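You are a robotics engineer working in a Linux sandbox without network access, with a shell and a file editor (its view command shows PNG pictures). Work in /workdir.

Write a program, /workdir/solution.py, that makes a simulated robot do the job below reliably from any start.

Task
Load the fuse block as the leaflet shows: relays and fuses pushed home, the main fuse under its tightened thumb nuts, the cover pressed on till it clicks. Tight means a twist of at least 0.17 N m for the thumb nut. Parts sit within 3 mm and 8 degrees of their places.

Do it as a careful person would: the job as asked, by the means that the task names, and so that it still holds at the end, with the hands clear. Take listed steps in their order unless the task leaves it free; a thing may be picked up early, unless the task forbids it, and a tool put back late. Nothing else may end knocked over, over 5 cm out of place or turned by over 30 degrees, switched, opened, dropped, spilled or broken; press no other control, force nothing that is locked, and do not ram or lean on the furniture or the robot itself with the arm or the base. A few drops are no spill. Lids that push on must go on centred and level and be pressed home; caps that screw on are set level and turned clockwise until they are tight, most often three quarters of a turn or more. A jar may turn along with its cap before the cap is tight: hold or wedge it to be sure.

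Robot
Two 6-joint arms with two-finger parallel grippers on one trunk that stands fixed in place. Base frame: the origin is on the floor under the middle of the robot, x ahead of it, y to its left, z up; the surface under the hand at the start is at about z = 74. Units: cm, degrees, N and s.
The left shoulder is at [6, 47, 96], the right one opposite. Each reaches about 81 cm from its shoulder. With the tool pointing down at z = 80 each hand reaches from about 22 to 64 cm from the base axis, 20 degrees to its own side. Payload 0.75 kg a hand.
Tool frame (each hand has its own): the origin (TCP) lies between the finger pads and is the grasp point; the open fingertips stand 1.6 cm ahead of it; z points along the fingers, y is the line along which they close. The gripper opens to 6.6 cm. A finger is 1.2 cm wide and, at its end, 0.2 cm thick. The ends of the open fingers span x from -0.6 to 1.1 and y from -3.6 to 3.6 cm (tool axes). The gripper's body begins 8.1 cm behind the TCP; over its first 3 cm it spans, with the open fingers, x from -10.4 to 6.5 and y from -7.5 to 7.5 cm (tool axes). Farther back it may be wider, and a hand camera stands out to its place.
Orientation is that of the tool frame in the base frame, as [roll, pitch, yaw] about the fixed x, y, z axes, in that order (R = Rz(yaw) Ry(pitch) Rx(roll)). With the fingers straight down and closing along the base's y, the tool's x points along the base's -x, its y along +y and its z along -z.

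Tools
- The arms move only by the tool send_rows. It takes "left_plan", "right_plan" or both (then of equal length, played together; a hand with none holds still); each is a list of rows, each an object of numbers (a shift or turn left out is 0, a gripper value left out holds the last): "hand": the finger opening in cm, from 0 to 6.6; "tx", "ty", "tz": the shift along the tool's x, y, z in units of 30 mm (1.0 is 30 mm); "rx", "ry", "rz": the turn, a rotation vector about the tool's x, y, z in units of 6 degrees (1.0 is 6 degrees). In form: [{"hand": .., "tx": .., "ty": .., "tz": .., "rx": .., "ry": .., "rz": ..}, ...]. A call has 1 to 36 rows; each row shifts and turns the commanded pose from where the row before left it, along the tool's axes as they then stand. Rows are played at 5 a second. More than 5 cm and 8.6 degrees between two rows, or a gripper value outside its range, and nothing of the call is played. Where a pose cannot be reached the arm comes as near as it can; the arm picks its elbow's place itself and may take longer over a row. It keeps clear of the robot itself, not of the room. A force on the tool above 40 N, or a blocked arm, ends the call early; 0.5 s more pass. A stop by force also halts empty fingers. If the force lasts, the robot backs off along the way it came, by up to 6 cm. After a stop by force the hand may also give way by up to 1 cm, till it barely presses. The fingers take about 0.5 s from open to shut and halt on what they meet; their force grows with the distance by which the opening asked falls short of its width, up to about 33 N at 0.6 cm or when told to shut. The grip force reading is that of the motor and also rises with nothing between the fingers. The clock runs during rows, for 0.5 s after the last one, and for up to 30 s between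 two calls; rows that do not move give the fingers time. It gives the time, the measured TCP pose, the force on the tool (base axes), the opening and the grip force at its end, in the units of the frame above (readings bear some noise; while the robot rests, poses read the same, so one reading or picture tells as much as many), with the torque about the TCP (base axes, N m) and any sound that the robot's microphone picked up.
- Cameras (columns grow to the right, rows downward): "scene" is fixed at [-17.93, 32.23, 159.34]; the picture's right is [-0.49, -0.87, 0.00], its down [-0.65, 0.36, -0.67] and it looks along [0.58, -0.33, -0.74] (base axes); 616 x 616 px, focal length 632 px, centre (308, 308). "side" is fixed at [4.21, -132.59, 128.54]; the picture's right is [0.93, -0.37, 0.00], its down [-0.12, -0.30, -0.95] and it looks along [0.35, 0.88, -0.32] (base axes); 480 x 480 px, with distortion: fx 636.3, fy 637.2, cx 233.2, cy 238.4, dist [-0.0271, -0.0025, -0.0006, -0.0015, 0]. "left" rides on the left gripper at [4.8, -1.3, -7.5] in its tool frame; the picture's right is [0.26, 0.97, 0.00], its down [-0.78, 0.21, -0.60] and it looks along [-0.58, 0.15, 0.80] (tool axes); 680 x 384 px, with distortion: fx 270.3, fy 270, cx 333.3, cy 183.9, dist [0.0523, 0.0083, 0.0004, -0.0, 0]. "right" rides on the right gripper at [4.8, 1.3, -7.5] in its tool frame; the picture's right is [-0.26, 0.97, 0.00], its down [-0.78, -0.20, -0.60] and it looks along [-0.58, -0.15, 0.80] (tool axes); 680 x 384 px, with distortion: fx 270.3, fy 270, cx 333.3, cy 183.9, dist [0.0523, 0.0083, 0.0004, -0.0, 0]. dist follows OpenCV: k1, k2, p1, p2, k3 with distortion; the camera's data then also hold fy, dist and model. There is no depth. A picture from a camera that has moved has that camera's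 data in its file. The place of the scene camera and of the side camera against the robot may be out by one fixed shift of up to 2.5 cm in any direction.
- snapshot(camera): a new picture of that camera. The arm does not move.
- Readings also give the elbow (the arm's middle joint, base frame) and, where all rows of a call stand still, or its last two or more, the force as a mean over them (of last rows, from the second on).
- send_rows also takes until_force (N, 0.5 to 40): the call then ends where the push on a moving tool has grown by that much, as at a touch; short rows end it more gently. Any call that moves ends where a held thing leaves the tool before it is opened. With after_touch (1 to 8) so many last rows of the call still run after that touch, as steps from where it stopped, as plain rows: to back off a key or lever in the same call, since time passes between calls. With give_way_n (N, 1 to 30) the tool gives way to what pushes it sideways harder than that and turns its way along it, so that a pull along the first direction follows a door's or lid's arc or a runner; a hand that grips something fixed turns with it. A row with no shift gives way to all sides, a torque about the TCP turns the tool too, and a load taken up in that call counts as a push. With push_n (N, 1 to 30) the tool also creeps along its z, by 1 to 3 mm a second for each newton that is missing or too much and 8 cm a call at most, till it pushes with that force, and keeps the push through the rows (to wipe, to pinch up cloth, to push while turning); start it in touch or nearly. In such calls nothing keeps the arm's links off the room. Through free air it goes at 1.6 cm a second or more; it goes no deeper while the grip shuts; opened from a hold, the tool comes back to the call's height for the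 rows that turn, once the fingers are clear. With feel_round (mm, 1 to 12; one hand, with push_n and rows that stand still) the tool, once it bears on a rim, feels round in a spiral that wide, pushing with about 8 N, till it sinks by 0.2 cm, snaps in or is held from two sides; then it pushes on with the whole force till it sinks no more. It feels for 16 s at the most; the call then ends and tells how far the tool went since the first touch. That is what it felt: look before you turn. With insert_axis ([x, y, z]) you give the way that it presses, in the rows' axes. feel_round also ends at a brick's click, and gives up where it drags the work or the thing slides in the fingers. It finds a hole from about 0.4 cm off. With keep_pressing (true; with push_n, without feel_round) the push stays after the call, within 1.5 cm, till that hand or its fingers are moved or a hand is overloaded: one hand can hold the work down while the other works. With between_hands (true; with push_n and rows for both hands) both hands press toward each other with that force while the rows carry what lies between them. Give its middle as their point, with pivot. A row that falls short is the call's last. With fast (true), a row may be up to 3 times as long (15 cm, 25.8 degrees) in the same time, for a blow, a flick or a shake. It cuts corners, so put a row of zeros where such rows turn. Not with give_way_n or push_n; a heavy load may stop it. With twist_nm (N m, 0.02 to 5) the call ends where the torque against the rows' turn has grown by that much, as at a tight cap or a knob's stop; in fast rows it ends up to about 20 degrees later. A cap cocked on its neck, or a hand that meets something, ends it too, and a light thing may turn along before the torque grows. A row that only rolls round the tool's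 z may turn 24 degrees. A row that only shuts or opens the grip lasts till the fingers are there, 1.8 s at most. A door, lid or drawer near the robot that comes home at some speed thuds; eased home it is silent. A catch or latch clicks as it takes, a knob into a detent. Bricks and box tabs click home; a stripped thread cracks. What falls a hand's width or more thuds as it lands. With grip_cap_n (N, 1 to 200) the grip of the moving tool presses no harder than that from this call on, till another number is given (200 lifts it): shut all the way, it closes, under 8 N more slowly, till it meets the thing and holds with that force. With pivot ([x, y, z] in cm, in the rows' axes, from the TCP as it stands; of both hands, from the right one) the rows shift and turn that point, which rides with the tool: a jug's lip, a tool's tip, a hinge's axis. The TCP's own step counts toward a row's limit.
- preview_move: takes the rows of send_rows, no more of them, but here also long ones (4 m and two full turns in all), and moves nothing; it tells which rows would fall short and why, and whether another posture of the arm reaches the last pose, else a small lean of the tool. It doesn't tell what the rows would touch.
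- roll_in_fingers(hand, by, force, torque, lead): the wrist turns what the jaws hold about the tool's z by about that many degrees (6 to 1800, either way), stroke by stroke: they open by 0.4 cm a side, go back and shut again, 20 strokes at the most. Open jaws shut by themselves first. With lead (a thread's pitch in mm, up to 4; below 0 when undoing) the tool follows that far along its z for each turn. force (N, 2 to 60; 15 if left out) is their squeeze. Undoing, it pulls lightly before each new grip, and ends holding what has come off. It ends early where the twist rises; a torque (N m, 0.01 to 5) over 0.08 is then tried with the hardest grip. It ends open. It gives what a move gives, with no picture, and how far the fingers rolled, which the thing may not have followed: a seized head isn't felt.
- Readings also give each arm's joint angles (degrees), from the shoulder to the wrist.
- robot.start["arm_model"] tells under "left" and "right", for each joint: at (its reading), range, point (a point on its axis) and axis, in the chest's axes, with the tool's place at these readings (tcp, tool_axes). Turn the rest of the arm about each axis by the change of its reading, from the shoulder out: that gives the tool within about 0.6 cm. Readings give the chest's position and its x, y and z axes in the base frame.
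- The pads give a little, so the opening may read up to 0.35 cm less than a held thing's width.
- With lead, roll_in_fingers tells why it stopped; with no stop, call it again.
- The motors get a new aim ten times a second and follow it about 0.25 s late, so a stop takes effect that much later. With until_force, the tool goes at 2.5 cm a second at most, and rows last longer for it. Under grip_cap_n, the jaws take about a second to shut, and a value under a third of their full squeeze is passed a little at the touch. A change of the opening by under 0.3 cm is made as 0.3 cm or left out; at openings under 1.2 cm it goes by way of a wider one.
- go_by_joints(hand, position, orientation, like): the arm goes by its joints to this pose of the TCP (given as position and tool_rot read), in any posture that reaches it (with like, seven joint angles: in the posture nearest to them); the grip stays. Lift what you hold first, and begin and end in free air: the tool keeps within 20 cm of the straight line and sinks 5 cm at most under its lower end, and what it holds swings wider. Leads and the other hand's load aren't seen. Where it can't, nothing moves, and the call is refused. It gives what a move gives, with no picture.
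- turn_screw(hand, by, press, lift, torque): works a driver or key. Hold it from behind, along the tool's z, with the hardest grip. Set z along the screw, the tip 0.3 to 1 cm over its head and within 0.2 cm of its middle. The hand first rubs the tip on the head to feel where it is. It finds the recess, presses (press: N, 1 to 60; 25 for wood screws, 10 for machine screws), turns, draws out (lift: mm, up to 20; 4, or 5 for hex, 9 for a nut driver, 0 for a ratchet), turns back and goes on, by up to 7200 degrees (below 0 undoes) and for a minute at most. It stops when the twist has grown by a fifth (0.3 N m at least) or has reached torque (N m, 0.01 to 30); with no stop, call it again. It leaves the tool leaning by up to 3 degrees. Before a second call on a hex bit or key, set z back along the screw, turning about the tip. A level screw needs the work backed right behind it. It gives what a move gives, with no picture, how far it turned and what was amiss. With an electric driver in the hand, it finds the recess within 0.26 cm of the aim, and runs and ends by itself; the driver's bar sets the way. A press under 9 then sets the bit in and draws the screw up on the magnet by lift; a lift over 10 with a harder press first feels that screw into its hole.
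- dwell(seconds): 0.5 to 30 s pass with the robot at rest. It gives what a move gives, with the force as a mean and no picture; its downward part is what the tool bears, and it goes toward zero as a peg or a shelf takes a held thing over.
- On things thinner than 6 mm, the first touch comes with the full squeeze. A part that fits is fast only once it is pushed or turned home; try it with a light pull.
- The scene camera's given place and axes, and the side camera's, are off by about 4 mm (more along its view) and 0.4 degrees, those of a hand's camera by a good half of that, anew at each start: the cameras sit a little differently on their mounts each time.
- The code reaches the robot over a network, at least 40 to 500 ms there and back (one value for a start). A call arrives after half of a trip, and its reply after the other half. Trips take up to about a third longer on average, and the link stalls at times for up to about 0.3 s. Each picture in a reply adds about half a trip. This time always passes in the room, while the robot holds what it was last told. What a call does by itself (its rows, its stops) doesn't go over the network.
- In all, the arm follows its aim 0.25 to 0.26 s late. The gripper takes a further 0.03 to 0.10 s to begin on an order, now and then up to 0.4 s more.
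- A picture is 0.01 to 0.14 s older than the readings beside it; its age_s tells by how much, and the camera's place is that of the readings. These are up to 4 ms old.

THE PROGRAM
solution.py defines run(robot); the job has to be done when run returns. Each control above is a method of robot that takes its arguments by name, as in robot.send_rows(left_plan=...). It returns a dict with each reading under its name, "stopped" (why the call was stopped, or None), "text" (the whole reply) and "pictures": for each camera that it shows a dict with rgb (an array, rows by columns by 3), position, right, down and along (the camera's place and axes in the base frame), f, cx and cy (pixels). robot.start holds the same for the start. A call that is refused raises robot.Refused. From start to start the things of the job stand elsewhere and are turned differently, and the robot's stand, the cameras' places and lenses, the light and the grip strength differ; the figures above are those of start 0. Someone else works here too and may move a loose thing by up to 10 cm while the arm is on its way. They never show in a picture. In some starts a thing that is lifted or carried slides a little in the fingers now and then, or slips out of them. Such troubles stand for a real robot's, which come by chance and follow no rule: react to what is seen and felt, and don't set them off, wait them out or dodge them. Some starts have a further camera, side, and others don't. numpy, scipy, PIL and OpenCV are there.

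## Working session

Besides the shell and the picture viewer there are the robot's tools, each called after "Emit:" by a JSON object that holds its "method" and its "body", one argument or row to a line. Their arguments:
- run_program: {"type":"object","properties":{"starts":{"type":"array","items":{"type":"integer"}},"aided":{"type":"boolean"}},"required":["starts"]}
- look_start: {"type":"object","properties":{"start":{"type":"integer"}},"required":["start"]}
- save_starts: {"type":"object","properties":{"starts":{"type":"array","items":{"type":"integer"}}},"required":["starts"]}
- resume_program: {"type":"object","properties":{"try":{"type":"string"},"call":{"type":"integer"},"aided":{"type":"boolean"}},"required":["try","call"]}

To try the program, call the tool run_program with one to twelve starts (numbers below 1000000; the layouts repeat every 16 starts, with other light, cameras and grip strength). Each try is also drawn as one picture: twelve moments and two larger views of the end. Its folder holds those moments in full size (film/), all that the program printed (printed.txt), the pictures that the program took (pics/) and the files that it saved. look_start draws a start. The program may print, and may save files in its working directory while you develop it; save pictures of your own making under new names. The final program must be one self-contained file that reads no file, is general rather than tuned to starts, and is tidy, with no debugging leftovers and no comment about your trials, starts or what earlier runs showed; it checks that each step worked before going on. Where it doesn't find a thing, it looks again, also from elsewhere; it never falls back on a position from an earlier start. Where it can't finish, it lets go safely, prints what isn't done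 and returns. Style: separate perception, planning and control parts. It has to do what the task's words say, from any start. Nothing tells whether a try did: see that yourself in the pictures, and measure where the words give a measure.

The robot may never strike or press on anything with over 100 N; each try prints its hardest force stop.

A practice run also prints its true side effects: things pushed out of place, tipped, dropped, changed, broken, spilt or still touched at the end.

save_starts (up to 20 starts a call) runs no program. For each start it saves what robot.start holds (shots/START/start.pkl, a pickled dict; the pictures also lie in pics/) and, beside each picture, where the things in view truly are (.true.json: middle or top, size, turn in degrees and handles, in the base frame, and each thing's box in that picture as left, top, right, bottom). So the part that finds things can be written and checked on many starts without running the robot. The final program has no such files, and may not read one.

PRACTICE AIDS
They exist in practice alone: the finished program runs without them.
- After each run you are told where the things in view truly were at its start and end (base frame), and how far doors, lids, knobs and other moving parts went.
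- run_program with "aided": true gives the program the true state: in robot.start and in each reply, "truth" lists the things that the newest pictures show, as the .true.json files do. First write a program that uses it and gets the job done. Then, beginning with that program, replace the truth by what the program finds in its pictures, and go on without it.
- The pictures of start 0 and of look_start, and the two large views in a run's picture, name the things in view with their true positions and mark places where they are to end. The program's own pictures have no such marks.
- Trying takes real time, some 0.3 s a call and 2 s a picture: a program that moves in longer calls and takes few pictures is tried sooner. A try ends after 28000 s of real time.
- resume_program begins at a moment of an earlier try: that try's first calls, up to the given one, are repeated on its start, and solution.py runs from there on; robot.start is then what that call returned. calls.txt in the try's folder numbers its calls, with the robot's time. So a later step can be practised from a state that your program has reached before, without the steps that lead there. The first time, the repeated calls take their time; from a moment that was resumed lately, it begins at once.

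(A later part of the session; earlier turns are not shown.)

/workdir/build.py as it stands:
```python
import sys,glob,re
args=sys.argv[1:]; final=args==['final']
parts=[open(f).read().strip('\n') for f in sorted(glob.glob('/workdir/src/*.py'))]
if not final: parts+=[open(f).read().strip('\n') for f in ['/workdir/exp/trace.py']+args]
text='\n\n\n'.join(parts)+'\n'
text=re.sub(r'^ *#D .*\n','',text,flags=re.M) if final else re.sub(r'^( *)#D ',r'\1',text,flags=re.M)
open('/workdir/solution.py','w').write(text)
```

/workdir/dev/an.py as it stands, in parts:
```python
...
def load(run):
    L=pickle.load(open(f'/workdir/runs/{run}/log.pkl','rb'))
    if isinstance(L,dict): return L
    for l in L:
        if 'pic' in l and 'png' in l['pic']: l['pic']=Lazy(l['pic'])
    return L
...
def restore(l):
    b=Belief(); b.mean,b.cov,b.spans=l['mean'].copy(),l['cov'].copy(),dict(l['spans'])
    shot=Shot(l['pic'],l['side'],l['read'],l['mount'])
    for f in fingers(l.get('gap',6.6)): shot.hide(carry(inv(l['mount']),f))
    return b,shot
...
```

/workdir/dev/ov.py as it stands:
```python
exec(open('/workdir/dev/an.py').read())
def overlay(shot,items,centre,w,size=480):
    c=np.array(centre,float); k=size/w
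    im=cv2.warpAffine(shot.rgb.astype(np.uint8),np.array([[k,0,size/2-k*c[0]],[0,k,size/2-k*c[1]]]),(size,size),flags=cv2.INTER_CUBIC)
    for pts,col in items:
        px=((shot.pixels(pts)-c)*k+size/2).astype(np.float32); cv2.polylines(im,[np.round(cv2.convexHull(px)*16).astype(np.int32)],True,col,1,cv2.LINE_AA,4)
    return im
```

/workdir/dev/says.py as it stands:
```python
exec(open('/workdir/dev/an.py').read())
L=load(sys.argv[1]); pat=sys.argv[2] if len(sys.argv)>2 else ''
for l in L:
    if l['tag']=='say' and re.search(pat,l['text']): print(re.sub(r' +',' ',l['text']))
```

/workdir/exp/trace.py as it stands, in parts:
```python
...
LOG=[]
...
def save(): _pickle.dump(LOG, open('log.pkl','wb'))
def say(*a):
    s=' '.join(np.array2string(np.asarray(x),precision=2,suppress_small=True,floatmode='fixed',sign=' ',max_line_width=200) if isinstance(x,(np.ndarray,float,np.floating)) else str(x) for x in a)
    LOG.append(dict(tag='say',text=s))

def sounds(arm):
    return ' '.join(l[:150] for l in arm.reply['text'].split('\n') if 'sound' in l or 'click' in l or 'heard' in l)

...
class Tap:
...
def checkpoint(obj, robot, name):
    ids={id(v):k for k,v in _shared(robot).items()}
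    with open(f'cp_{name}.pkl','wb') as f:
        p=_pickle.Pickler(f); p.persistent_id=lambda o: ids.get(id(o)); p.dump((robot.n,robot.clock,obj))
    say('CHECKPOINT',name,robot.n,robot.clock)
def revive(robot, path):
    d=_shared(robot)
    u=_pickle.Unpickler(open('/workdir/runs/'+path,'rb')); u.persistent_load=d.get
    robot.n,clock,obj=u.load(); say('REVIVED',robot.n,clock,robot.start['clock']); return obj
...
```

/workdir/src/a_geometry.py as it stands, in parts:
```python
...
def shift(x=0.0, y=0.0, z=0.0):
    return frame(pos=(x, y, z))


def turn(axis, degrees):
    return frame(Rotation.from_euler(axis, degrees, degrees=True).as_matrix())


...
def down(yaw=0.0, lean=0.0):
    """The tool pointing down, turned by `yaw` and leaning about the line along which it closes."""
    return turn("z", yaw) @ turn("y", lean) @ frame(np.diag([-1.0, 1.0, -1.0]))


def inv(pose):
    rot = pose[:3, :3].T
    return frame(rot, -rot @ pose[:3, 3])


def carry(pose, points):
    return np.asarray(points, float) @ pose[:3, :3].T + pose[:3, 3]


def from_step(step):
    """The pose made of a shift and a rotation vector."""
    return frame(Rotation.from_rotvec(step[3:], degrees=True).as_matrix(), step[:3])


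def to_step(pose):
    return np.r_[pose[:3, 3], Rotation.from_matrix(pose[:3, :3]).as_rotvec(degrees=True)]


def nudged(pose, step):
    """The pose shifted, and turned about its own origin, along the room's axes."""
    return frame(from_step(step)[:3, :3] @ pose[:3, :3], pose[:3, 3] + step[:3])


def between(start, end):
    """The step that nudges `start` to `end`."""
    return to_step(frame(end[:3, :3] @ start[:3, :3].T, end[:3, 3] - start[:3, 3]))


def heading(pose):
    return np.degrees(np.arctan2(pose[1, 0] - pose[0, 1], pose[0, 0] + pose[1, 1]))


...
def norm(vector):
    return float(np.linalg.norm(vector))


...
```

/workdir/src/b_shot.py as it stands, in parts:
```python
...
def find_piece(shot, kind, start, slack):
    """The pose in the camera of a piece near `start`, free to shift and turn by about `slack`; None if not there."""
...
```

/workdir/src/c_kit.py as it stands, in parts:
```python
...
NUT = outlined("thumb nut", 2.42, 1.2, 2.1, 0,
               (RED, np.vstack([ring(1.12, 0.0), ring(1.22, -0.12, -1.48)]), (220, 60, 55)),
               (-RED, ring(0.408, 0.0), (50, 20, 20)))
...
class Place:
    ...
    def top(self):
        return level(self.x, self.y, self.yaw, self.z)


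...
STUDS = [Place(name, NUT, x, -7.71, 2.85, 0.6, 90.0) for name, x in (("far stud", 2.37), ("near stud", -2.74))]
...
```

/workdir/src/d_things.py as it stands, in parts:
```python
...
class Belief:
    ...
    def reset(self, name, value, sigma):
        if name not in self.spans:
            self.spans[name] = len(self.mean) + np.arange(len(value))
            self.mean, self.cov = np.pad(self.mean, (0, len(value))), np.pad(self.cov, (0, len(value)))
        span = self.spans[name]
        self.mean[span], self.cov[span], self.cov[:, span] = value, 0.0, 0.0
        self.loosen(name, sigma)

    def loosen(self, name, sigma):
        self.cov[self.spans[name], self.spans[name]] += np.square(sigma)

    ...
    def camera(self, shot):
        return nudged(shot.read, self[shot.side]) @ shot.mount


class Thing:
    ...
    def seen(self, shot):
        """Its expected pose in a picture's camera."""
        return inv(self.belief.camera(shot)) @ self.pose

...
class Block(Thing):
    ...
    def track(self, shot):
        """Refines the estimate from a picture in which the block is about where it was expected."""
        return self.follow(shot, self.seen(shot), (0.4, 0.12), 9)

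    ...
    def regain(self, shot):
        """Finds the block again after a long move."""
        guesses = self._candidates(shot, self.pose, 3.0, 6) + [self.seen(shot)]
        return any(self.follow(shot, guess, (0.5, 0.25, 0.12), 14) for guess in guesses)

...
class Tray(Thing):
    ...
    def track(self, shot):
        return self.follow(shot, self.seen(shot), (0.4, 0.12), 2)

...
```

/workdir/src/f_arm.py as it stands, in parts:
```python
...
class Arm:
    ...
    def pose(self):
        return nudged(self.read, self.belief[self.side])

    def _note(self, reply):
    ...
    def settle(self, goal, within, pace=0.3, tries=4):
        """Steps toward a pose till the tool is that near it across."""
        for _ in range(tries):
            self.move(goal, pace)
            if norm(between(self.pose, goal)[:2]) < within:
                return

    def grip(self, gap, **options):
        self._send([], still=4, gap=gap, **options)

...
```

View /tmp/a.png

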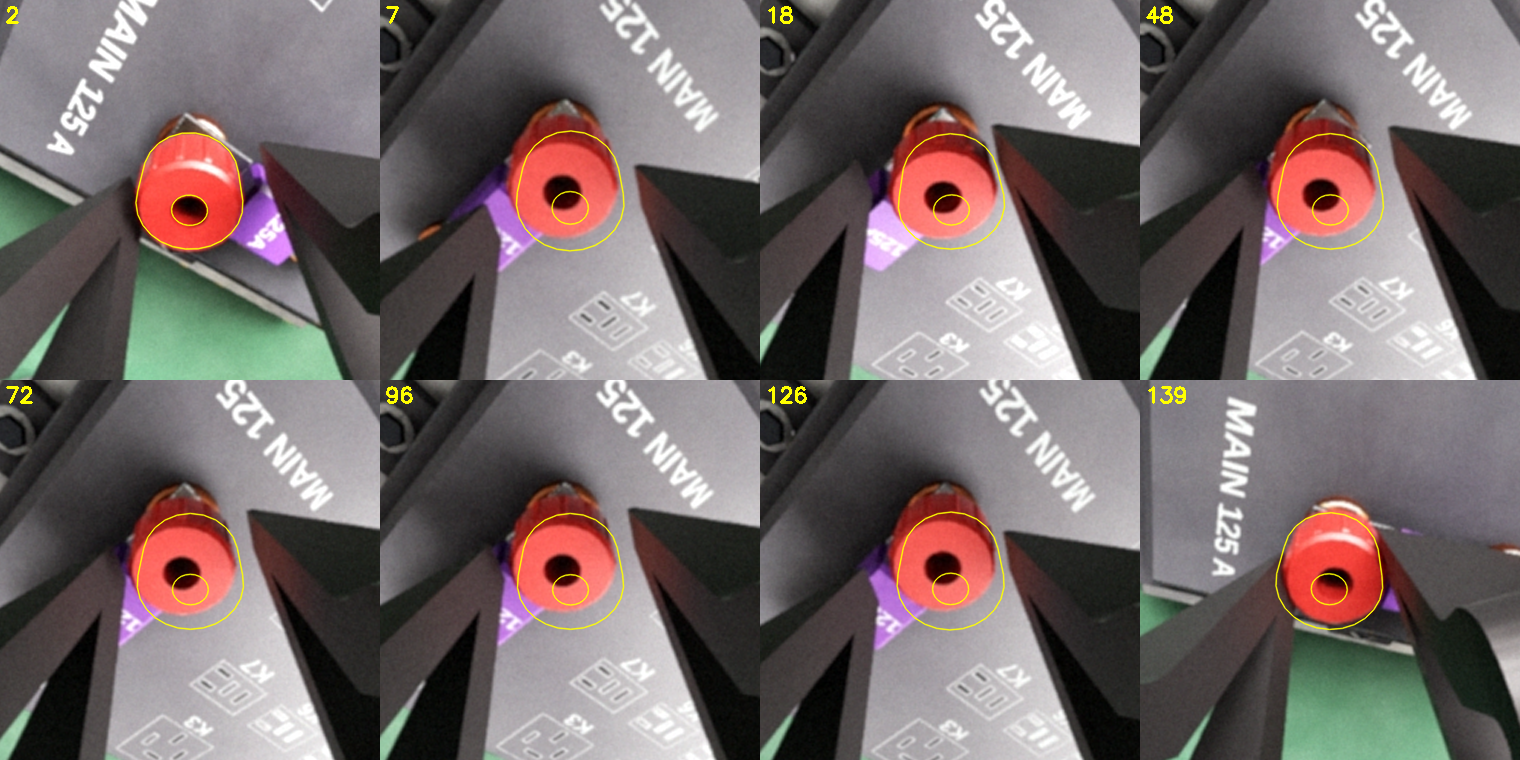

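```bash
cd /workdir && python3 - <<'E' | sed 's/  */ /g'
exec(open('/workdir/dev/ov.py').read())
from scipy.optimize import least_squares
D=[]
for run in ('019_start0','020_start0','021_start0'):
  L=load(run)
  for i,l in enumerate(L):
    if l['tag']=='look':
        b,shot=restore(l); b.loosen('right',[.5,.5,.5,2,2,2]); B=Block(b); b.reset('block',[47.61,-4.16,-0.57],[1e-3]*3); ok=B.regain(shot) and B.track(shot)
        if not ok: print(run,i,'lost'); continue
        e=B.seen(shot)@STUDS[1].top
        s=find_piece(shot,NUT,e@shift(z=0.4),np.array([.02,.02,.3,.1,.1,.01]))
        print(run[:3],i,'yaw %.0f'%(heading(shot.read@down())),b['right'],LOG[-2].get('good'),'nut',None if s is None else (inv(e)@s)[:3,3], 'tip %.2f'%carry(inv(B.pose)@b.camera(shot)@inv(shot.mount),(0,0,1.6))[2])
        D.append((shot.read,b.camera(shot)@inv(shot.mount)))
def f(x): return np.concatenate([between(nudged(r,x[:6])@from_step(x[6:]),t)*(1,1,1,.3,.3,.3) for r,t in D]+[x[6:]*.01])
R=least_squares(f,np.zeros(12)); print(R.x,np.sqrt((R.fun[:-6].reshape(-1,6)**2).mean(0)))
E
```

```text
019 3 yaw 33 [-0.33 0.10 -0.19 2.45 -1.01 1.58] 24 nut [ 0.06 0.05 0.91] tip 2.31
019 12 yaw 33 [-0.37 0.08 -0.17 2.32 -1.00 1.50] 22 nut [-0.04 0.03 0.82] tip 2.18
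019 21 yaw 33 [-0.33 0.09 -0.18 2.31 -1.02 1.55] 22 nut [ 0.01 0.04 0.79] tip 2.05
019 28 yaw 33 [-0.30 0.13 -0.17 2.31 -1.07 1.49] 21 nut [ 0.03 0.01 0.77] tip 1.82
019 35 yaw 33 [-0.29 0.08 -0.15 2.32 -1.09 1.58] 21 nut [-0.00 -0.00 0.62] tip 1.66
019 43 yaw 18 [-0.30 0.05 -0.16 2.20 -0.94 1.47] 24 nut [-0.02 0.01 0.61] tip 1.68
019 50 yaw 3 [-0.32 -0.01 -0.16 2.00 -0.82 1.53] 24 nut [ 0.00 0.00 0.64] tip 1.68
019 57 yaw -12 [-0.37 -0.09 -0.15 2.12 -0.91 1.56] 21 nut [ 0.00 0.01 0.63] tip 1.67
019 64 yaw -27 [-0.42 -0.15 -0.17 2.20 -0.73 1.61] 15 nut [ 0.01 0.01 0.64] tip 1.65
019 71 yaw -42 [-0.52 -0.18 -0.19 1.92 -0.89 1.53] 16 nut [ 0.00 0.01 0.60] tip 1.65
019 79 yaw -42 [-0.47 -0.20 -0.19 1.92 -0.93 1.58] 16 nut [ 0.01 0.01 0.61] tip 1.66
020 1 yaw -42 [-0.52 -0.18 -0.19 1.88 -0.90 1.50] 16 nut [ 0.00 0.01 0.60] tip 1.65
020 6 yaw -42 [-0.50 -0.17 -0.18 1.95 -0.81 1.54] 16 nut [ 0.00 0.00 0.60] tip 1.23
020 25 yaw -41 [-0.49 -0.19 -0.16 1.87 -0.99 1.52] 16 nut [ 0.01 0.01 0.59] tip 1.74
020 44 yaw -42 [-0.48 -0.18 -0.16 1.76 -1.05 1.58] 15 nut [ 0.01 0.01 0.54] tip 1.76
020 63 yaw -41 [-0.52 -0.17 -0.18 1.87 -0.99 1.53] 15 nut [ 0.01 0.01 0.53] tip 1.74
020 82 yaw -42 [-0.54 -0.18 -0.19 2.09 -0.79 1.51] 16 nut [-0.00 0.00 0.50] tip 1.57
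020 101 yaw -41 [-0.51 -0.15 -0.17 1.83 -0.98 1.53] 14 nut [ 0.02 0.02 0.49] tip 1.51
020 118 yaw -41 [-0.51 -0.18 -0.20 1.87 -0.96 1.44] 15 nut [ 0.01 0.01 0.47] tip 1.46
021 2 yaw -41 [-0.50 -0.18 -0.19 1.83 -0.98 1.53] 14 nut [ 0.02 0.02 0.50] tip 1.51
021 7 yaw 58 [-0.36 0.20 -0.10 2.31 -0.93 1.56] 26 nut [ 0.01 0.01 0.51] tip 3.11
021 18 yaw 57 [-0.40 0.20 -0.15 2.32 -1.03 1.62] 22 nut [ 0.02 0.00 0.45] tip 1.76
021 33 yaw 58 [-0.38 0.21 -0.16 2.39 -1.00 1.56] 26 nut [ 0.01 0.00 0.43] tip 1.89
021 48 yaw 58 [-0.40 0.22 -0.13 2.35 -0.96 1.56] 23 nut [ 0.02 -0.00 0.37] tip 1.80
021 57 yaw 58 [-0.36 0.19 -0.14 2.47 -0.97 1.51] 24 nut [ 0.03 0.01 0.32] tip 1.82
021 72 yaw 58 [-0.39 0.20 -0.16 2.37 -0.87 1.53] 24 nut [ 0.01 0.00 0.30] tip 1.92
021 85 yaw 58 [-0.38 0.21 -0.18 2.38 -0.90 1.58] 24 nut [ 0.02 0.00 0.26] tip 1.82
021 96 yaw 58 [-0.37 0.20 -0.12 2.40 -0.89 1.55] 24 nut [ 0.01 -0.00 0.22] tip 2.06
021 111 yaw 57 [-0.41 0.20 -0.19 2.45 -1.05 1.54] 25 nut [ 0.02 0.01 0.18] tip 1.42
021 126 yaw 58 [-0.39 0.19 -0.08 2.23 -0.84 1.59] 24 nut [ 0.01 0.00 0.19] tip 2.34
021_start0 139 lost
[-0.60 0.09 0.89 2.15 -0.80 -0.38 -0.22 -0.13 1.06 0.02 -0.27 -1.92] [ 0.02 0.01 0.03 0.02 0.03 0.01]
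```

```bash
cd /workdir && python3 - <<'E' | sed 's/  */ /g'
exec(open('/workdir/dev/ov.py').read())
M={'left':{}, 'right':{}}
for run in sorted(os.listdir('/workdir/runs')):
    try: L=load(run)
    except Exception: continue
    if isinstance(L,dict): continue
    s=int(run.split('start')[1])
    st=pickle.load(open(f"/workdir/shots/{s}/start.pkl",'rb'))
    for l in L:
        if isinstance(l,dict) and l.get('tag')=='look' and 'mount' in l and 'side' in l and l['side'] in M:
            p=st['pictures'][l['side']]; rd=turn('xyz',st[l['side']+'_tool_rot']); rd[:3,3]=st[l['side']+'_position']
            nom=carry(inv(rd),p['position']); d=l['mount'][:3,3]-nom
            if norm(d)>0.03: M[l['side']][s]=(nom,d)
for k,v in M.items():
    for s,(n,d) in v.items(): print(k,s,n,d)
E
```

```text
left 0 [ 4.90 -1.29 -7.46] [ 0.03 0.28 -0.19]
left 1 [ 4.72 -1.10 -7.47] [ 0.38 -0.07 -0.44]
left 10 [ 4.82 -1.11 -7.48] [ 0.00 -0.36 0.20]
left 3 [ 4.90 -1.35 -7.47] [ 0.49 0.23 -0.35]
right 0 [ 4.63 1.29 -7.51] [ 0.25 0.20 -0.18]
right 12 [ 4.89 1.29 -7.48] [-0.05 -0.05 -0.08]
right 2 [ 4.77 1.16 -7.48] [ 0.27 0.22 -0.12]
right 5 [ 4.77 1.33 -7.52] [ 0.31 0.18 -0.27]
```

```bash
cd /workdir && cat > exp/n4.py <<'E'
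def go(robot):
    j=revive(robot,'021_start0/cp_s8.pkl'); h=j.right; arm=h.arm; stud=STUDS[1]
    def look():
        shot=arm.look(); j.block.track(shot) or j.block.regain(shot); e=j.block.seen(shot)@stud.top
        s=find_piece(shot,NUT,e@shift(z=look.z),np.array([.02,.02,.3,.1,.1,.01]))
        if s is not None: look.z=(inv(e)@s)[2,3]
        return look.z
    def roll(by,still=1,**o):
        n=int(np.ceil(abs(by)/23.9)); rows=[dict(rz=by/n/6) for _ in range(n)]+[{}]*still
        arm._note(robot.send_rows(right_plan=rows,**o)); arm.aim=arm.aim@turn('z',by)
    def at(z,spin): return j.block.pose@stud.top@shift(z=z+1.6-0.65)@turn('z',spin)@down(-90)@shift(-0.22,-0.13,0)
    look.z=0.2; j.belief.loosen('right',[.4,.4,.4,1,1,1]); j.block.regain(arm.look())
    hard=0
    for k in range(12):
        z=look(); arm.settle(at(z,60),0.07); pos=(inv(arm.pose)@j.block.pose@stud.top@shift(z=z))[:3,3]
        arm.grip(0.); M=[]; gap=arm.gap; q=[]
        for s in range(8):
            roll(15); M.append(arm.reply['right_moment'][2]); q.append(round(to_step(inv(arm.read)@arm.aim)[5],1))
            if sounds(arm): say(sounds(arm))
        say(k,'z',z,'nut in tool',pos,'M',M,'lag',np.array(q),'gap',gap,arm.gap)
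        arm.grip(3.3); roll(-120)
        checkpoint(j,robot,f's{k}')
        hard+=max(M)>0.25
        if hard>1: break
    say('z',look())
def run(robot):
    try: go(Tap(robot))
    finally: save()
E
python3 build.py exp/n4.py
```

```text
(no output)
```

Emit:
{"method": "resume_program", "body": {
  "try": "021_start0",
  "call": 253,
  "aided": true
}}

```text
start 0: the program ran to its end; ended at 654 s after 183 calls; force stops 20, the hardest at 50 N; side effects: wj nut2 is still touched; picture: runs/022_start0/film.png
truly, at the start (base frame, cm): main fuse middle [53.6, -22.5, 74.7], turned -109.0 degrees; large relay middle [47.0, 34.6, 76.5], turned 91.0 degrees; large relay middle [47.0, 40.1, 76.5], turned 91.0 degrees; large relay middle [47.1, 29.1, 76.5], turned 91.0 degrees; small relay middle [47.1, 23.6, 76.5], turned 91.0 degrees; small relay middle [41.4, 18.0, 76.5], turned 91.0 degrees; small relay middle [41.3, 23.5, 76.5], turned 91.0 degrees; small relay middle [47.2, 18.1, 76.5], turned 91.0 degrees; maxi fuse middle [36.5, 29.0, 76.2], turned 91.0 degrees; maxi fuse middle [41.2, 34.5, 76.2], turned 91.0 degrees; maxi fuse middle [36.4, 40.0, 76.2], turned 91.0 degrees; maxi fuse middle [36.6, 18.0, 76.2], turned 91.0 degrees; maxi fuse middle [36.4, 34.5, 76.2], turned 91.0 degrees; maxi fuse middle [41.2, 40.0, 76.2], turned 91.0 degrees; maxi fuse middle [36.5, 23.5, 76.2], turned 91.0 degrees; maxi fuse middle [41.3, 29.0, 76.2], turned 91.0 degrees
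truly, at the end (base frame, cm): main fuse middle [48.1, -11.3, 79.8], turned -90.0 degrees; large relay middle [47.0, 34.6, 76.5], turned 91.0 degrees; large relay middle [47.0, 40.1, 76.5], turned 91.0 degrees; large relay middle [47.1, 29.1, 76.5], turned 91.0 degrees; small relay middle [47.1, 23.6, 76.5], turned 91.0 degrees; small relay middle [41.4, 18.0, 76.5], turned 91.0 degrees; small relay middle [41.3, 23.5, 76.5], turned 91.0 degrees; small relay middle [47.2, 18.1, 76.5], turned 91.0 degrees; maxi fuse middle [36.5, 29.0, 76.2], turned 91.0 degrees; maxi fuse middle [41.2, 34.5, 76.2], turned 91.0 degrees; maxi fuse middle [36.4, 40.0, 76.2], turned 91.0 degrees; maxi fuse middle [36.6, 18.0, 76.2], turned 91.0 degrees; maxi fuse middle [36.4, 34.5, 76.2], turned 91.0 degrees; maxi fuse middle [41.2, 40.0, 76.2], turned 91.0 degrees; maxi fuse middle [36.5, 23.5, 76.2], turned 91.0 degrees; maxi fuse middle [41.3, 29.0, 76.2], turned 91.0 degrees
```

```bash
cd /workdir && python3 dev/says.py $(ls runs | tail -1)
```

```text
REVIVED 253 387.70 387.70
0 z 0.18 nut in tool [ 0.27 0.14 1.03] M [0.08, 0.02, 0.05, 0.05, 0.02, 0.09, 0.04, 0.03] lag [-0.00 0.20 0.20 -0.00 -0.00 0.10 -0.10 -0.10] gap 2.36 2.36
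CHECKPOINT s0 270 410.50
1 z 0.14 nut in tool [ 0.15 0.13 0.91] M [0.02, 0.1, 0.06, -0.01, 0.09, -0.01, 0.01, -0.01] lag [ 0.00 0.30 0.20 0.10 0.00 0.20 0.30 0.10] gap 2.36 2.36
CHECKPOINT s1 283 427.80
2 z 0.10 nut in tool [ 0.21 0.09 0.96] M [0.02, 0.0, 0.09, 0.08, 0.1, 0.1, 0.02, 0.06] lag [-0.00 0.10 -0.00 0.10 -0.10 0.20 -0.20 -0.20] gap 2.36 2.33
CHECKPOINT s2 298 447.20
3 z 0.06 nut in tool [ 0.28 0.11 0.91] M [0.08, 0.09, 0.02, 0.04, 0.04, 0.09, 0.06, 0.04] lag [ 0.40 0.40 0.40 0.10 0.30 0.30 0.40 -0.00] gap 2.36 2.33
CHECKPOINT s3 311 464.60
4 z 0.00 nut in tool [ 0.21 0.15 1.18] M [0.02, 0.06, 0.09, 0.04, 0.06, -0.02, 0.08, 0.03] lag [ 0.10 0.10 0.30 0.10 -0.10 0.10 0.00 -0.20] gap 2.33 2.33
CHECKPOINT s4 324 481.90
5 z -0.03 nut in tool [ 0.22 0.13 0.93] M [0.1, 0.09, 0.06, 0.1, 0.06, 0.13, 0.0, 0.08] lag [ 0.50 0.30 0.40 0.60 0.20 0.30 0.10 0.40] gap 2.33 2.33
CHECKPOINT s5 339 501.60
6 z -0.09 nut in tool [ 0.20 0.17 0.90] M [0.12, 0.21, 0.29, 0.49, 0.23, 0.04, 0.01, -0.03] lag [ 0.60 1.00 1.60 3.20 1.60 0.40 0.40 13.50] gap 2.33 0.00
CHECKPOINT s6 355 522.50
7 z -0.09 nut in tool [-1.28 -2.22 0.89] M [0.01, 0.01, 0.02, 0.04, 0.06, 0.02, 0.03, 0.03] lag [ 1.00 1.00 1.00 0.90 0.80 1.10 0.90 0.70] gap 0.00 0.00
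CHECKPOINT s7 371 548.00
8 z -0.10 nut in tool [-1.24 -2.07 0.77] M [0.01, 0.0, 0.08, 0.01, -0.04, 0.05, 0.07, -0.02] lag [ 0.70 0.80 1.00 0.60 0.80 1.00 0.90 0.60] gap 0.00 0.00
CHECKPOINT s8 387 574.40
9 z -0.10 nut in tool [-1.17 -2.02 0.94] M [0.04, 0.04, 0.08, 0.02, 0.06, 0.03, 0.03, -0.02] lag [ 0.80 0.50 0.50 0.70 0.60 0.70 0.80 0.50] gap 0.00 0.00
CHECKPOINT s9 403 600.60
10 z -0.10 nut in tool [-1.00 -1.94 1.03] M [0.07, 0.06, -0.04, -0.02, -0.03, 0.0, 0.0, -0.02] lag [ 0.70 0.90 0.30 0.50 0.50 0.80 0.70 0.50] gap 0.00 0.00
CHECKPOINT s10 419 626.80
11 z -0.09 nut in tool [-1.13 -2.03 0.98] M [0.07, -0.01, 0.04, 0.06, 0.06, -0.01, -0.02, -0.03] lag [ 0.80 0.70 0.70 0.90 0.30 0.50 0.50 0.60] gap 0.00 0.00
CHECKPOINT s11 435 653.30
z -0.09
```

```bash
cd /workdir && ls && wc -l src/*.py exp/*.py dev/*.py && cat build.py && cat src/a_geometry.py
```

```text
build.py
dev
exp
old
pics
runs
shots
solution.py
src
start0
   116 src/a_geometry.py
   288 src/b_shot.py
   165 src/c_kit.py
   159 src/d_things.py
    58 src/e_plan.py
   177 src/f_arm.py
   199 src/g_job.py
    97 exp/f1.py
    45 exp/f2.py
    24 exp/g1.py
    17 exp/h1.py
    13 exp/h2.py
    20 exp/h3.py
    25 exp/n0.py
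    18 exp/n1.py
    25 exp/n2.py
    28 exp/n3.py
    28 exp/n4.py
    41 exp/trace.py
    25 dev/an.py
    17 dev/an1.py
    21 dev/an2.py
    67 dev/ba.py
    20 dev/base.py
    64 dev/blk.py
     8 dev/crop.py
    64 dev/dims.py
    11 dev/dims2.py
    64 dev/fing.py
    36 dev/fing2.py
    82 dev/font.py
    19 dev/fric.py
    56 dev/kf.py
    30 dev/kin.py
    20 dev/mosaic.py
     7 dev/ov.py
    16 dev/reach.py
    19 dev/rows.py
     4 dev/says.py
    26 dev/shape.py
    15 dev/t1.py
    15 dev/t2.py
    50 dev/tex.py
    49 dev/tops.py
    13 dev/v1.py
     5 dev/v2.py
    10 dev/views.py
    27 dev/viz.py
  2403 total
import sys,glob,re
args=sys.argv[1:]; final=args==['final']
parts=[open(f).read().strip('\n') for f in sorted(glob.glob('/workdir/src/*.py'))]
if not final: parts+=[open(f).read().strip('\n') for f in ['/workdir/exp/trace.py']+args]
text='\n\n\n'.join(parts)+'\n'
text=re.sub(r'^ *#D .*\n','',text,flags=re.M) if final else re.sub(r'^( *)#D ',r'\1',text,flags=re.M)
open('/workdir/solution.py','w').write(text)
"""Loads the fuse block: relays, fuses, the main fuse under its thumb nuts, then the cover."""

from dataclasses import dataclass

import cv2
import numpy as np
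from scipy.spatial.transform import Rotation

# ======================================================================================
# Geometry: poses are 4 x 4 matrices, lengths are in cm, angles in degrees
# ======================================================================================


def frame(rot=None, pos=None):
    pose = np.eye(4)
    if rot is not None:
        pose[:3, :3] = rot
    if pos is not None:
        pose[:3, 3] = pos
    return pose


def shift(x=0.0, y=0.0, z=0.0):
    return frame(pos=(x, y, z))


def turn(axis, degrees):
    return frame(Rotation.from_euler(axis, degrees, degrees=True).as_matrix())


def level(x, y, yaw, z):
    return shift(x, y, z) @ turn("z", yaw)


def down(yaw=0.0, lean=0.0):
    """The tool pointing down, turned by `yaw` and leaning about the line along which it closes."""
    return turn("z", yaw) @ turn("y", lean) @ frame(np.diag([-1.0, 1.0, -1.0]))


def inv(pose):
    rot = pose[:3, :3].T
    return frame(rot, -rot @ pose[:3, 3])


def carry(pose, points):
    return np.asarray(points, float) @ pose[:3, :3].T + pose[:3, 3]


def from_step(step):
    """The pose made of a shift and a rotation vector."""
    return frame(Rotation.from_rotvec(step[3:], degrees=True).as_matrix(), step[:3])


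def to_step(pose):
    return np.r_[pose[:3, 3], Rotation.from_matrix(pose[:3, :3]).as_rotvec(degrees=True)]


def nudged(pose, step):
    """The pose shifted, and turned about its own origin, along the room's axes."""
    return frame(from_step(step)[:3, :3] @ pose[:3, :3], pose[:3, 3] + step[:3])


def between(start, end):
    """The step that nudges `start` to `end`."""
    return to_step(frame(end[:3, :3] @ start[:3, :3].T, end[:3, 3] - start[:3, 3]))


def heading(pose):
    return np.degrees(np.arctan2(pose[1, 0] - pose[0, 1], pose[0, 0] + pose[1, 1]))


def wrap(angle, period=360.0):
    return (angle + period / 2) % period - period / 2


def norm(vector):
    return float(np.linalg.norm(vector))


def ring(radius, *heights):
    angles = np.linspace(0, 2 * np.pi, 24, endpoint=False)
    return np.array([(radius * np.cos(a), radius * np.sin(a), z) for z in heights for a in angles])


def cuboid(half_x, half_y, *heights):
    return np.array([(a * half_x, b * half_y, z) for z in heights for a, b in ((1, 1), (1, -1), (-1, -1), (-1, 1))])


def along(corners, count):
    """Evenly spaced points round a closed line, and the same points moved on a little."""
    closed = np.vstack([corners, corners[0]])
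    run = np.r_[0.0, np.linalg.norm(np.diff(closed, axis=0), axis=1).cumsum()]
    at = (np.arange(count) + [[0.5], [0.51]]) / count * run[-1]
    return np.stack([np.interp(at, run, column) for column in closed.T], -1)


def lattice(*counts):
    """Whole-numbered points from -count to count along each axis."""
    return np.stack(np.meshgrid(*[np.arange(-c, c + 1) for c in counts]), -1).reshape(-1, len(counts))


def robust_fit(misses, count):
    """Fits `count` unknowns, each expected within 0 +- 1, so that pairs of scaled misses vanish.

    Gives the solution, its covariance and the size of each pair that is left.
    """
    x, weights = np.zeros(count), 1.0
    for tolerance in (30.0, 15.0, 8.0, 4.0, 2.5, 2.5, 2.5):
        now = misses(x)
        slope = np.stack([(misses(x + d) - now) / 1e-4 for d in np.eye(count) * 1e-4], -1)
        now, slope = (now.T * weights).T.ravel(), (slope.T * weights).T.reshape(-1, count)
        spread = np.linalg.inv(slope.T @ slope + np.eye(count))
        x = x - spread @ (slope.T @ now + x)
        left = np.linalg.norm(misses(x), axis=1)
        weights = 1 / (1 + (left / tolerance) ** 2)
    return x, spread, left
```

```bash
cd /workdir && cat src/b_shot.py
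```

```text
# ======================================================================================
# Perception: pictures, and the faces that are looked for in them
# ======================================================================================

# Mixes of red, green and blue that bring out one colour.
RED, PURPLE, PALE, BRIGHT = np.array([(1, -1, 0), (0, -1, 1), (1, -2, 1), (0.5, 0, 0.5)], np.float32)


class Shot:
    """A picture from a hand's camera, which sits at `mount` on a tool whose pose reads `read`."""

    def __init__(self, picture, side, read, mount):
        self.rgb = np.array(picture["rgb"], np.float32)
        self.grey = cv2.cvtColor(self.rgb, cv2.COLOR_RGB2GRAY)
        self.focal = np.array([picture["f"], picture.get("fy", picture["f"])], float)
        self.centre = np.array([picture["cx"], picture["cy"]], float)
        self.dist = np.array(picture.get("dist", np.zeros(5)), float)
        self.side, self.read, self.mount = side, read, mount
        self.clear = np.pad(np.ones(np.subtract(self.grey.shape, 4), np.float32), 2)

    def hide(self, points):
        """Leaves out what lies behind a convex body, given by points in the camera's frame."""
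        cv2.fillConvexPoly(self.clear, cv2.convexHull(np.round(self.pixels(points)).astype(np.int32)), 0.0)

    def pixels(self, points):
        """Where points given in the camera's frame appear."""
        depth = np.maximum(points[..., 2], 1e-3)
        x, y = np.clip(points[..., 0] / depth, -3, 3), np.clip(points[..., 1] / depth, -3, 3)
        k1, k2, p1, p2, k3 = self.dist
        r2 = x * x + y * y
        gain = 1 + r2 * (k1 + r2 * (k2 + r2 * k3))
        u = x * gain + 2 * p1 * x * y + p2 * (r2 + 2 * x * x)
        v = y * gain + p1 * (r2 + 2 * y * y) + 2 * p2 * x * y
        return np.stack([u, v], -1) * self.focal + self.centre

    def shows(self, pixels):
        return sample(self.clear, pixels) > 0.5

    def grain(self, points):
        """The length that a pixel covers at points given in the camera's frame."""
        return np.linalg.norm(points, axis=-1) / self.focal[0]

    def from_above(self, image, seen, middle, res):
        """The face whose pose in the camera is `seen`, as if seen from above, and where it is in view."""
        x, y = np.meshgrid(*[(m - np.arange(2 * m + 1)) * res for m in middle], indexing="ij")
        where = self.pixels(carry(seen, np.stack([x, y, np.zeros_like(x)], -1)))
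        return sample(image, where), self.shows(where)

    def normals(self, line):
        """The pixels of a line's points (see `along`) and the directions to its left in the picture."""
        here, ahead = self.pixels(line)
        across = (ahead - here)[..., ::-1] * (1, -1)
        return here, across / (np.linalg.norm(across, axis=-1, keepdims=True) + 1e-9)


def sample(image, pixels):
    where = np.array(pixels, np.float32, ndmin=3)
    values = cv2.remap(image, where[..., 0], where[..., 1], cv2.INTER_LINEAR, borderMode=cv2.BORDER_REPLICATE)
    return values.reshape(np.shape(pixels)[:-1] + image.shape[2:])


def blurred(image, sigma):
    return cv2.GaussianBlur(image, (0, 0), sigma)


def tints(rgb):
    """Two hues and a little of the brightness; light and colour cast merely shift them."""
    red, green, blue = np.moveaxis(np.log(rgb + 25.0), -1, 0)
    return np.dstack([red - green, blue - green, 0.1 * (red + green + blue)]).astype(np.float32)


def strokes(grey, res):
    """Fine print at an even contrast."""
    fine = blurred(grey, 0.08 / res) - blurred(grey, 0.3 / res)
    return fine / np.sqrt(blurred(fine * fine, 0.6 / res) + (0.3 * fine.std()) ** 2 + 1e-9)


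def greenness(rgb):
    return np.clip(rgb @ PALE / -2, 0, 40)


def peak(scores):
    """The highest score and its place, between cells."""
    _, best, _, (col, row) = cv2.minMaxLoc(scores)
    if not (0 < row < scores.shape[0] - 1 and 0 < col < scores.shape[1] - 1):
        return -1.0, np.array([row, col], float)
    near = scores[row - 1:row + 2, col - 1:col + 2].astype(float)
    slope = np.array([near[2, 1] - near[0, 1], near[1, 2] - near[1, 0]]) / 2
    cross = (near[2, 2] - near[2, 0] - near[0, 2] + near[0, 0]) / 4
    bend = np.array([[near[2, 1] + near[0, 1] - 2 * best, cross], [cross, near[1, 2] + near[1, 0] - 2 * best]])
    return best, np.array([row, col]) + np.clip(-np.linalg.pinv(bend) @ slope, -1, 1)


# Centre lines of the printed letters, in hundredths of the type size.
STROKES = {
    "0": "28,64 16,61 11,48 11,20 17,8 28,4 38,8 44,20 44,48 39,61 28,64",
    "1": "11,54 30,62 30,5 / 11,5 46,5",
    "2": "11,55 18,62 29,65 41,61 44,48 39,38 18,20 9,7 46,6",
    "3": "11,55 18,62 28,65 40,61 45,52 36,37 25,35 38,33 46,20 41,7 29,4 16,7 10,14",
    "4": "40,5 40,62 33,62 6,20 49,19",
    "5": "43,63 13,63 12,36 31,40 42,36 47,21 41,9 30,4 17,7 11,13",
    "6": "43,59 33,65 20,62 12,50 10,30 16,10 29,4 42,8 46,22 42,36 29,38 15,33",
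    "7": "9,63 45,62 31,37 23,20 20,6",
    "A": "11,5 32,63 40,63 61,5 / 20,23 52,23",
    "D": "14,6 14,63 36,63 53,56 61,35 54,14 38,6 14,6",
    "I": "14,6 14,63",
    "K": "14,5 14,63 / 58,64 14,22 / 33,37 61,4",
    "M": "13,6 13,63 20,63 41,6 63,63 70,63 70,6",
    "N": "13,6 13,63 18,63 54,6 59,6 59,63",
    "P": "14,6 14,63 40,63 52,58 56,47 52,35 40,30 14,30",
    "U": "13,63 13,25 19,10 36,5 53,10 59,25 59,63",
    "V": "10,63 31,6 36,6 57,63",
}
ADVANCE = {" ": 27.8, "I": 27.8, "M": 83.3, "P": 66.7, "V": 66.7, **dict.fromkeys("ADKNU", 72.2)}


class Drawing:
    """A level face as seen from above, x up and y to the left; `marks` are its telling patches."""

    FINE = 4

    def __init__(self, half, res, ground):
        self.res = res
        self.middle = np.round(np.array(half) / res).astype(int)
        self.canvas = np.full((*((2 * self.middle + 1) * self.FINE), np.size(ground)), ground, np.float32)
        self.marks = []
        self._blurred = {}

    def __len__(self):
        return len(self.marks)

    def _corners(self, points):
        cells = (self.middle - np.array(points)[:, :2] / self.res + 0.5) * self.FINE - 0.5
        return np.round(cells[:, ::-1] * 16).astype(np.int32)

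    def blot(self, points, shade):
        cv2.fillConvexPoly(self.canvas, cv2.convexHull(self._corners(points)), shade, cv2.LINE_8, 4)

    def box(self, x, y, half_x, half_y, shade):
        trim = 0.5 * self.res / self.FINE
        self.blot(cuboid(half_x - trim, half_y - trim, 0) + (x, y, 0), shade)

    def text(self, words, x, y, size, shade=1.0):
        """Writes words centred on (x, y); gives each letter's middle and half size."""
        widths = [ADVANCE.get(c, 55.6) - 5.5 * (words[i:i + 2] == " A") for i, c in enumerate(words)]
        unit, letters = size / 100, []
        left = y + sum(widths) * unit / 2
        thick = max(1, round(13.0 * unit / self.res * self.FINE))
        for letter, width in zip(words, widths):
            if letter != " ":
                for stroke in STROKES[letter].split("/"):
                    line = np.array([p.split(",") for p in stroke.split()], float)
                    points = np.c_[x + (line[:, 1] - 34.4) * unit, left - line[:, 0] * unit]
                    cv2.polylines(self.canvas, [self._corners(points)], False, shade, thick, cv2.LINE_8, 4)
                letters.append((x, left - width * unit / 2, 0.45 * size, max(width, 50) * unit / 2 + 0.04))
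            left -= width * unit
        return letters

    def picture(self, blur=0.0):
        key = round(max(blur / self.res, 0.5) * 2) / 2
        if key not in self._blurred:
            small = cv2.resize(self.canvas, None, fx=1 / self.FINE, fy=1 / self.FINE, interpolation=cv2.INTER_AREA)
            self._blurred[key] = blurred(small, key)
        return self._blurred[key]

    def search(self, shot, guesses, reach):
        """Where the whole drawing fits best within `reach` of each guess: (score, pose in the camera), best first."""
        res, pad, found = self.res, int(reach / self.res) + 1, []
        coloured = self.canvas.shape[2] == 3
        image, prepare = (shot.rgb, tints) if coloured else (shot.grey, lambda grey: strokes(grey, res))
        image = blurred(image, max(0.5, 0.4 * res / shot.grain(guesses[0][:3, 3])))
        pattern = prepare(self.picture())
        for guess in guesses:
            view, valid = shot.from_above(image, guess, self.middle + pad, res)
            if valid.any():
                view = prepare(view)
                view[~valid] = np.median(view[valid], axis=0)
                view[::2] += 0.06  # a ripple, so that faint likenesses score low
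                score, place = peak(cv2.matchTemplate(view, pattern, cv2.TM_CCOEFF_NORMED))
                found.append((score, guess @ shift(*(pad - place) * res)))
        return sorted(found, key=lambda entry: -entry[0])

    def clues(self, shot, seen, reach):
        """Finds the marks within `reach` of where `seen` puts them: (point, pixel, weight matrix) each."""
        res, pad, found = self.res, int(np.ceil(reach / self.res)) + 1, []
        for x, y, half_x, half_y in self.marks:
            cell, size = np.round(np.array([(x, y), (half_x, half_y)]) / res).astype(int)
            point = np.r_[cell * res, 0.0]
            centre, (r0, c0), (r1, c1) = carry(seen, point), self.middle - cell - size, self.middle - cell + size + 1
            if centre[2] < 1.0 or not shot.shows(shot.pixels(centre)):
                continue
            window, valid = shot.from_above(shot.grey, seen @ shift(*point), size + pad, res)
            pattern = self.picture(0.9 * shot.grain(centre))[r0:r1, c0:c1]
            score, place = peak(cv2.matchTemplate(window, pattern, cv2.TM_CCOEFF_NORMED))
            row, col = np.round(place).astype(int)
            if score > (0.6 if reach > 0.2 else 0.68) and valid[row:row + 2 * size[0], col:col + 2 * size[1]].all():
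                found.append((point, shot.pixels(carry(seen, point + np.r_[(pad - place) * res, 0.0])), np.eye(2)))
        return found


class Solid:
    """Convex bodies, as (mix of colours, corners), each showing more of its mix than what is round it."""

    COUNT = 24

    def __init__(self, *bodies):
        self.bodies = bodies

    def __len__(self):
        return self.COUNT * len(self.bodies)

    def clues(self, shot, seen, reach):
        """Finds the outlines within `reach` of where `seen` puts them: (point, pixel, weight matrix) each."""
        far, found = 1.5 + reach / shot.grain(seen[:3, 3]), []
        steps = np.arange(-far, far, 0.25)
        for mix, corners in self.bodies:
            hull = cv2.convexHull(shot.pixels(carry(seen, corners)).astype(np.float32), returnPoints=False)
            line = along(corners[hull.ravel()], self.COUNT)
            here, out = shot.normals(carry(seen, line))
            profiles = sample(blurred(shot.rgb @ mix, 0.8), here[:, None] + steps[:, None] * out[:, None])
            for point, pixel, way, fall in zip(line[0], here, out, profiles[:, :-4] - profiles[:, 4:]):
                best = fall.argmax()
                pixel = pixel + steps[best + 2] * way
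                if 0 < best < len(fall) - 1 and fall[best] > 3.0 and shot.shows(pixel):
                    found.append((point, pixel, 0.4 * np.outer(way, way)))
        return found


class Reversible:
    """A face that lies across a piece, either way round."""

    def __init__(self, face):
        self.face = face

    def __len__(self):
        return len(self.face)

    def clues(self, shot, seen, reach):
        return max(([(carry(pose, point), *rest) for point, *rest in self.face.clues(shot, seen @ pose, reach)]
                    for pose in (turn("z", 90), turn("z", -90))), key=len)


def gather(shot, seen, faces, reach):
    """Looks for (pose, face, play) entries of a thing at `seen`; gives the scaled misses as a function of its pose."""
    found = [(carry(pose, point), pixel, weight, play) for pose, face, play in faces
             for point, pixel, weight in face.clues(shot, seen @ pose, reach)]
    if not found:
        return None
    points, pixels, weights, play = map(np.array, zip(*found))
    weights /= np.hypot(0.3, (play + 0.1 * reach) / shot.grain(carry(seen, points)))[:, None, None]
    return lambda pose: np.einsum("nij,nj->ni", weights, shot.pixels(carry(pose, points)) - pixels)


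def find_piece(shot, kind, start, slack):
    """The pose in the camera of a piece near `start`, free to shift and turn by about `slack`; None if not there."""
    seen = start
    for face, reach in kind.close_up:
        misses = gather(shot, seen, [(np.eye(4), face, 0.0)], reach)
        if misses is None:
            return None
        step, _, left = robust_fit(lambda x: misses(start @ from_step(x * slack)), 6)
        seen = start @ from_step(step * slack)
    #D trace('piece', name=kind.name, good=int((left < 2.5).sum()), of=len(face), step=step * slack)
    return seen if (left < 2.5).sum() >= 0.4 * len(face) else None


# The corners of the finger on the tool's +y side, from its pad: at the tip and farther back.
FINGER = np.array([(0.93, 0.38, 1.6), (0.93, 0.0, 1.6), (0.0, 0.0, 1.6),
                   (1.48, 1.43, -1.0), (1.48, 0.26, -1.0), (-0.93, 0.26, -1.0),
                   (2.3, 4.0, -5.0), (2.3, 0.66, -5.0), (-2.4, 0.66, -5.0)])


def fingers(gap):
    return [(FINGER + (0, gap / 2, 0)) * (1, side, 1) for side in (1, -1)]


def find_mount(shot, gap):
    """Where a hand's camera truly sits, from the fingertips against the table; None if they don't show."""
    one, other = fingers(gap)
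    lines = [pair for a, b in ((3, 0), (1, 2), (2, 5)) for pair in ((one[a], one[b]), (other[b], other[a]))]
    parts = np.linspace(0.1, 0.9, 12)[:, None] + [[[0.0]], [[0.01]]]
    outline, offset = np.hstack([a + (b - a) * parts for a, b in lines]), np.zeros(3)
    for step, width in ((0.12, 3.0), (0.04, 1.0), (0.012, 1.0)):
        trials, image = offset + lattice(6, 6, 6) * step, blurred(greenness(shot.rgb), width)
        here, left = shot.normals(carry(inv(shot.mount), outline[:, None] - trials[:, None]))
        scores = (sample(image, here - width * left) - sample(image, here + width * left)).mean(-1)
        offset = trials[scores.argmax()]
    return shift(*offset) @ shot.mount if scores.max() > 6.0 and norm(offset) < 0.9 else None
```

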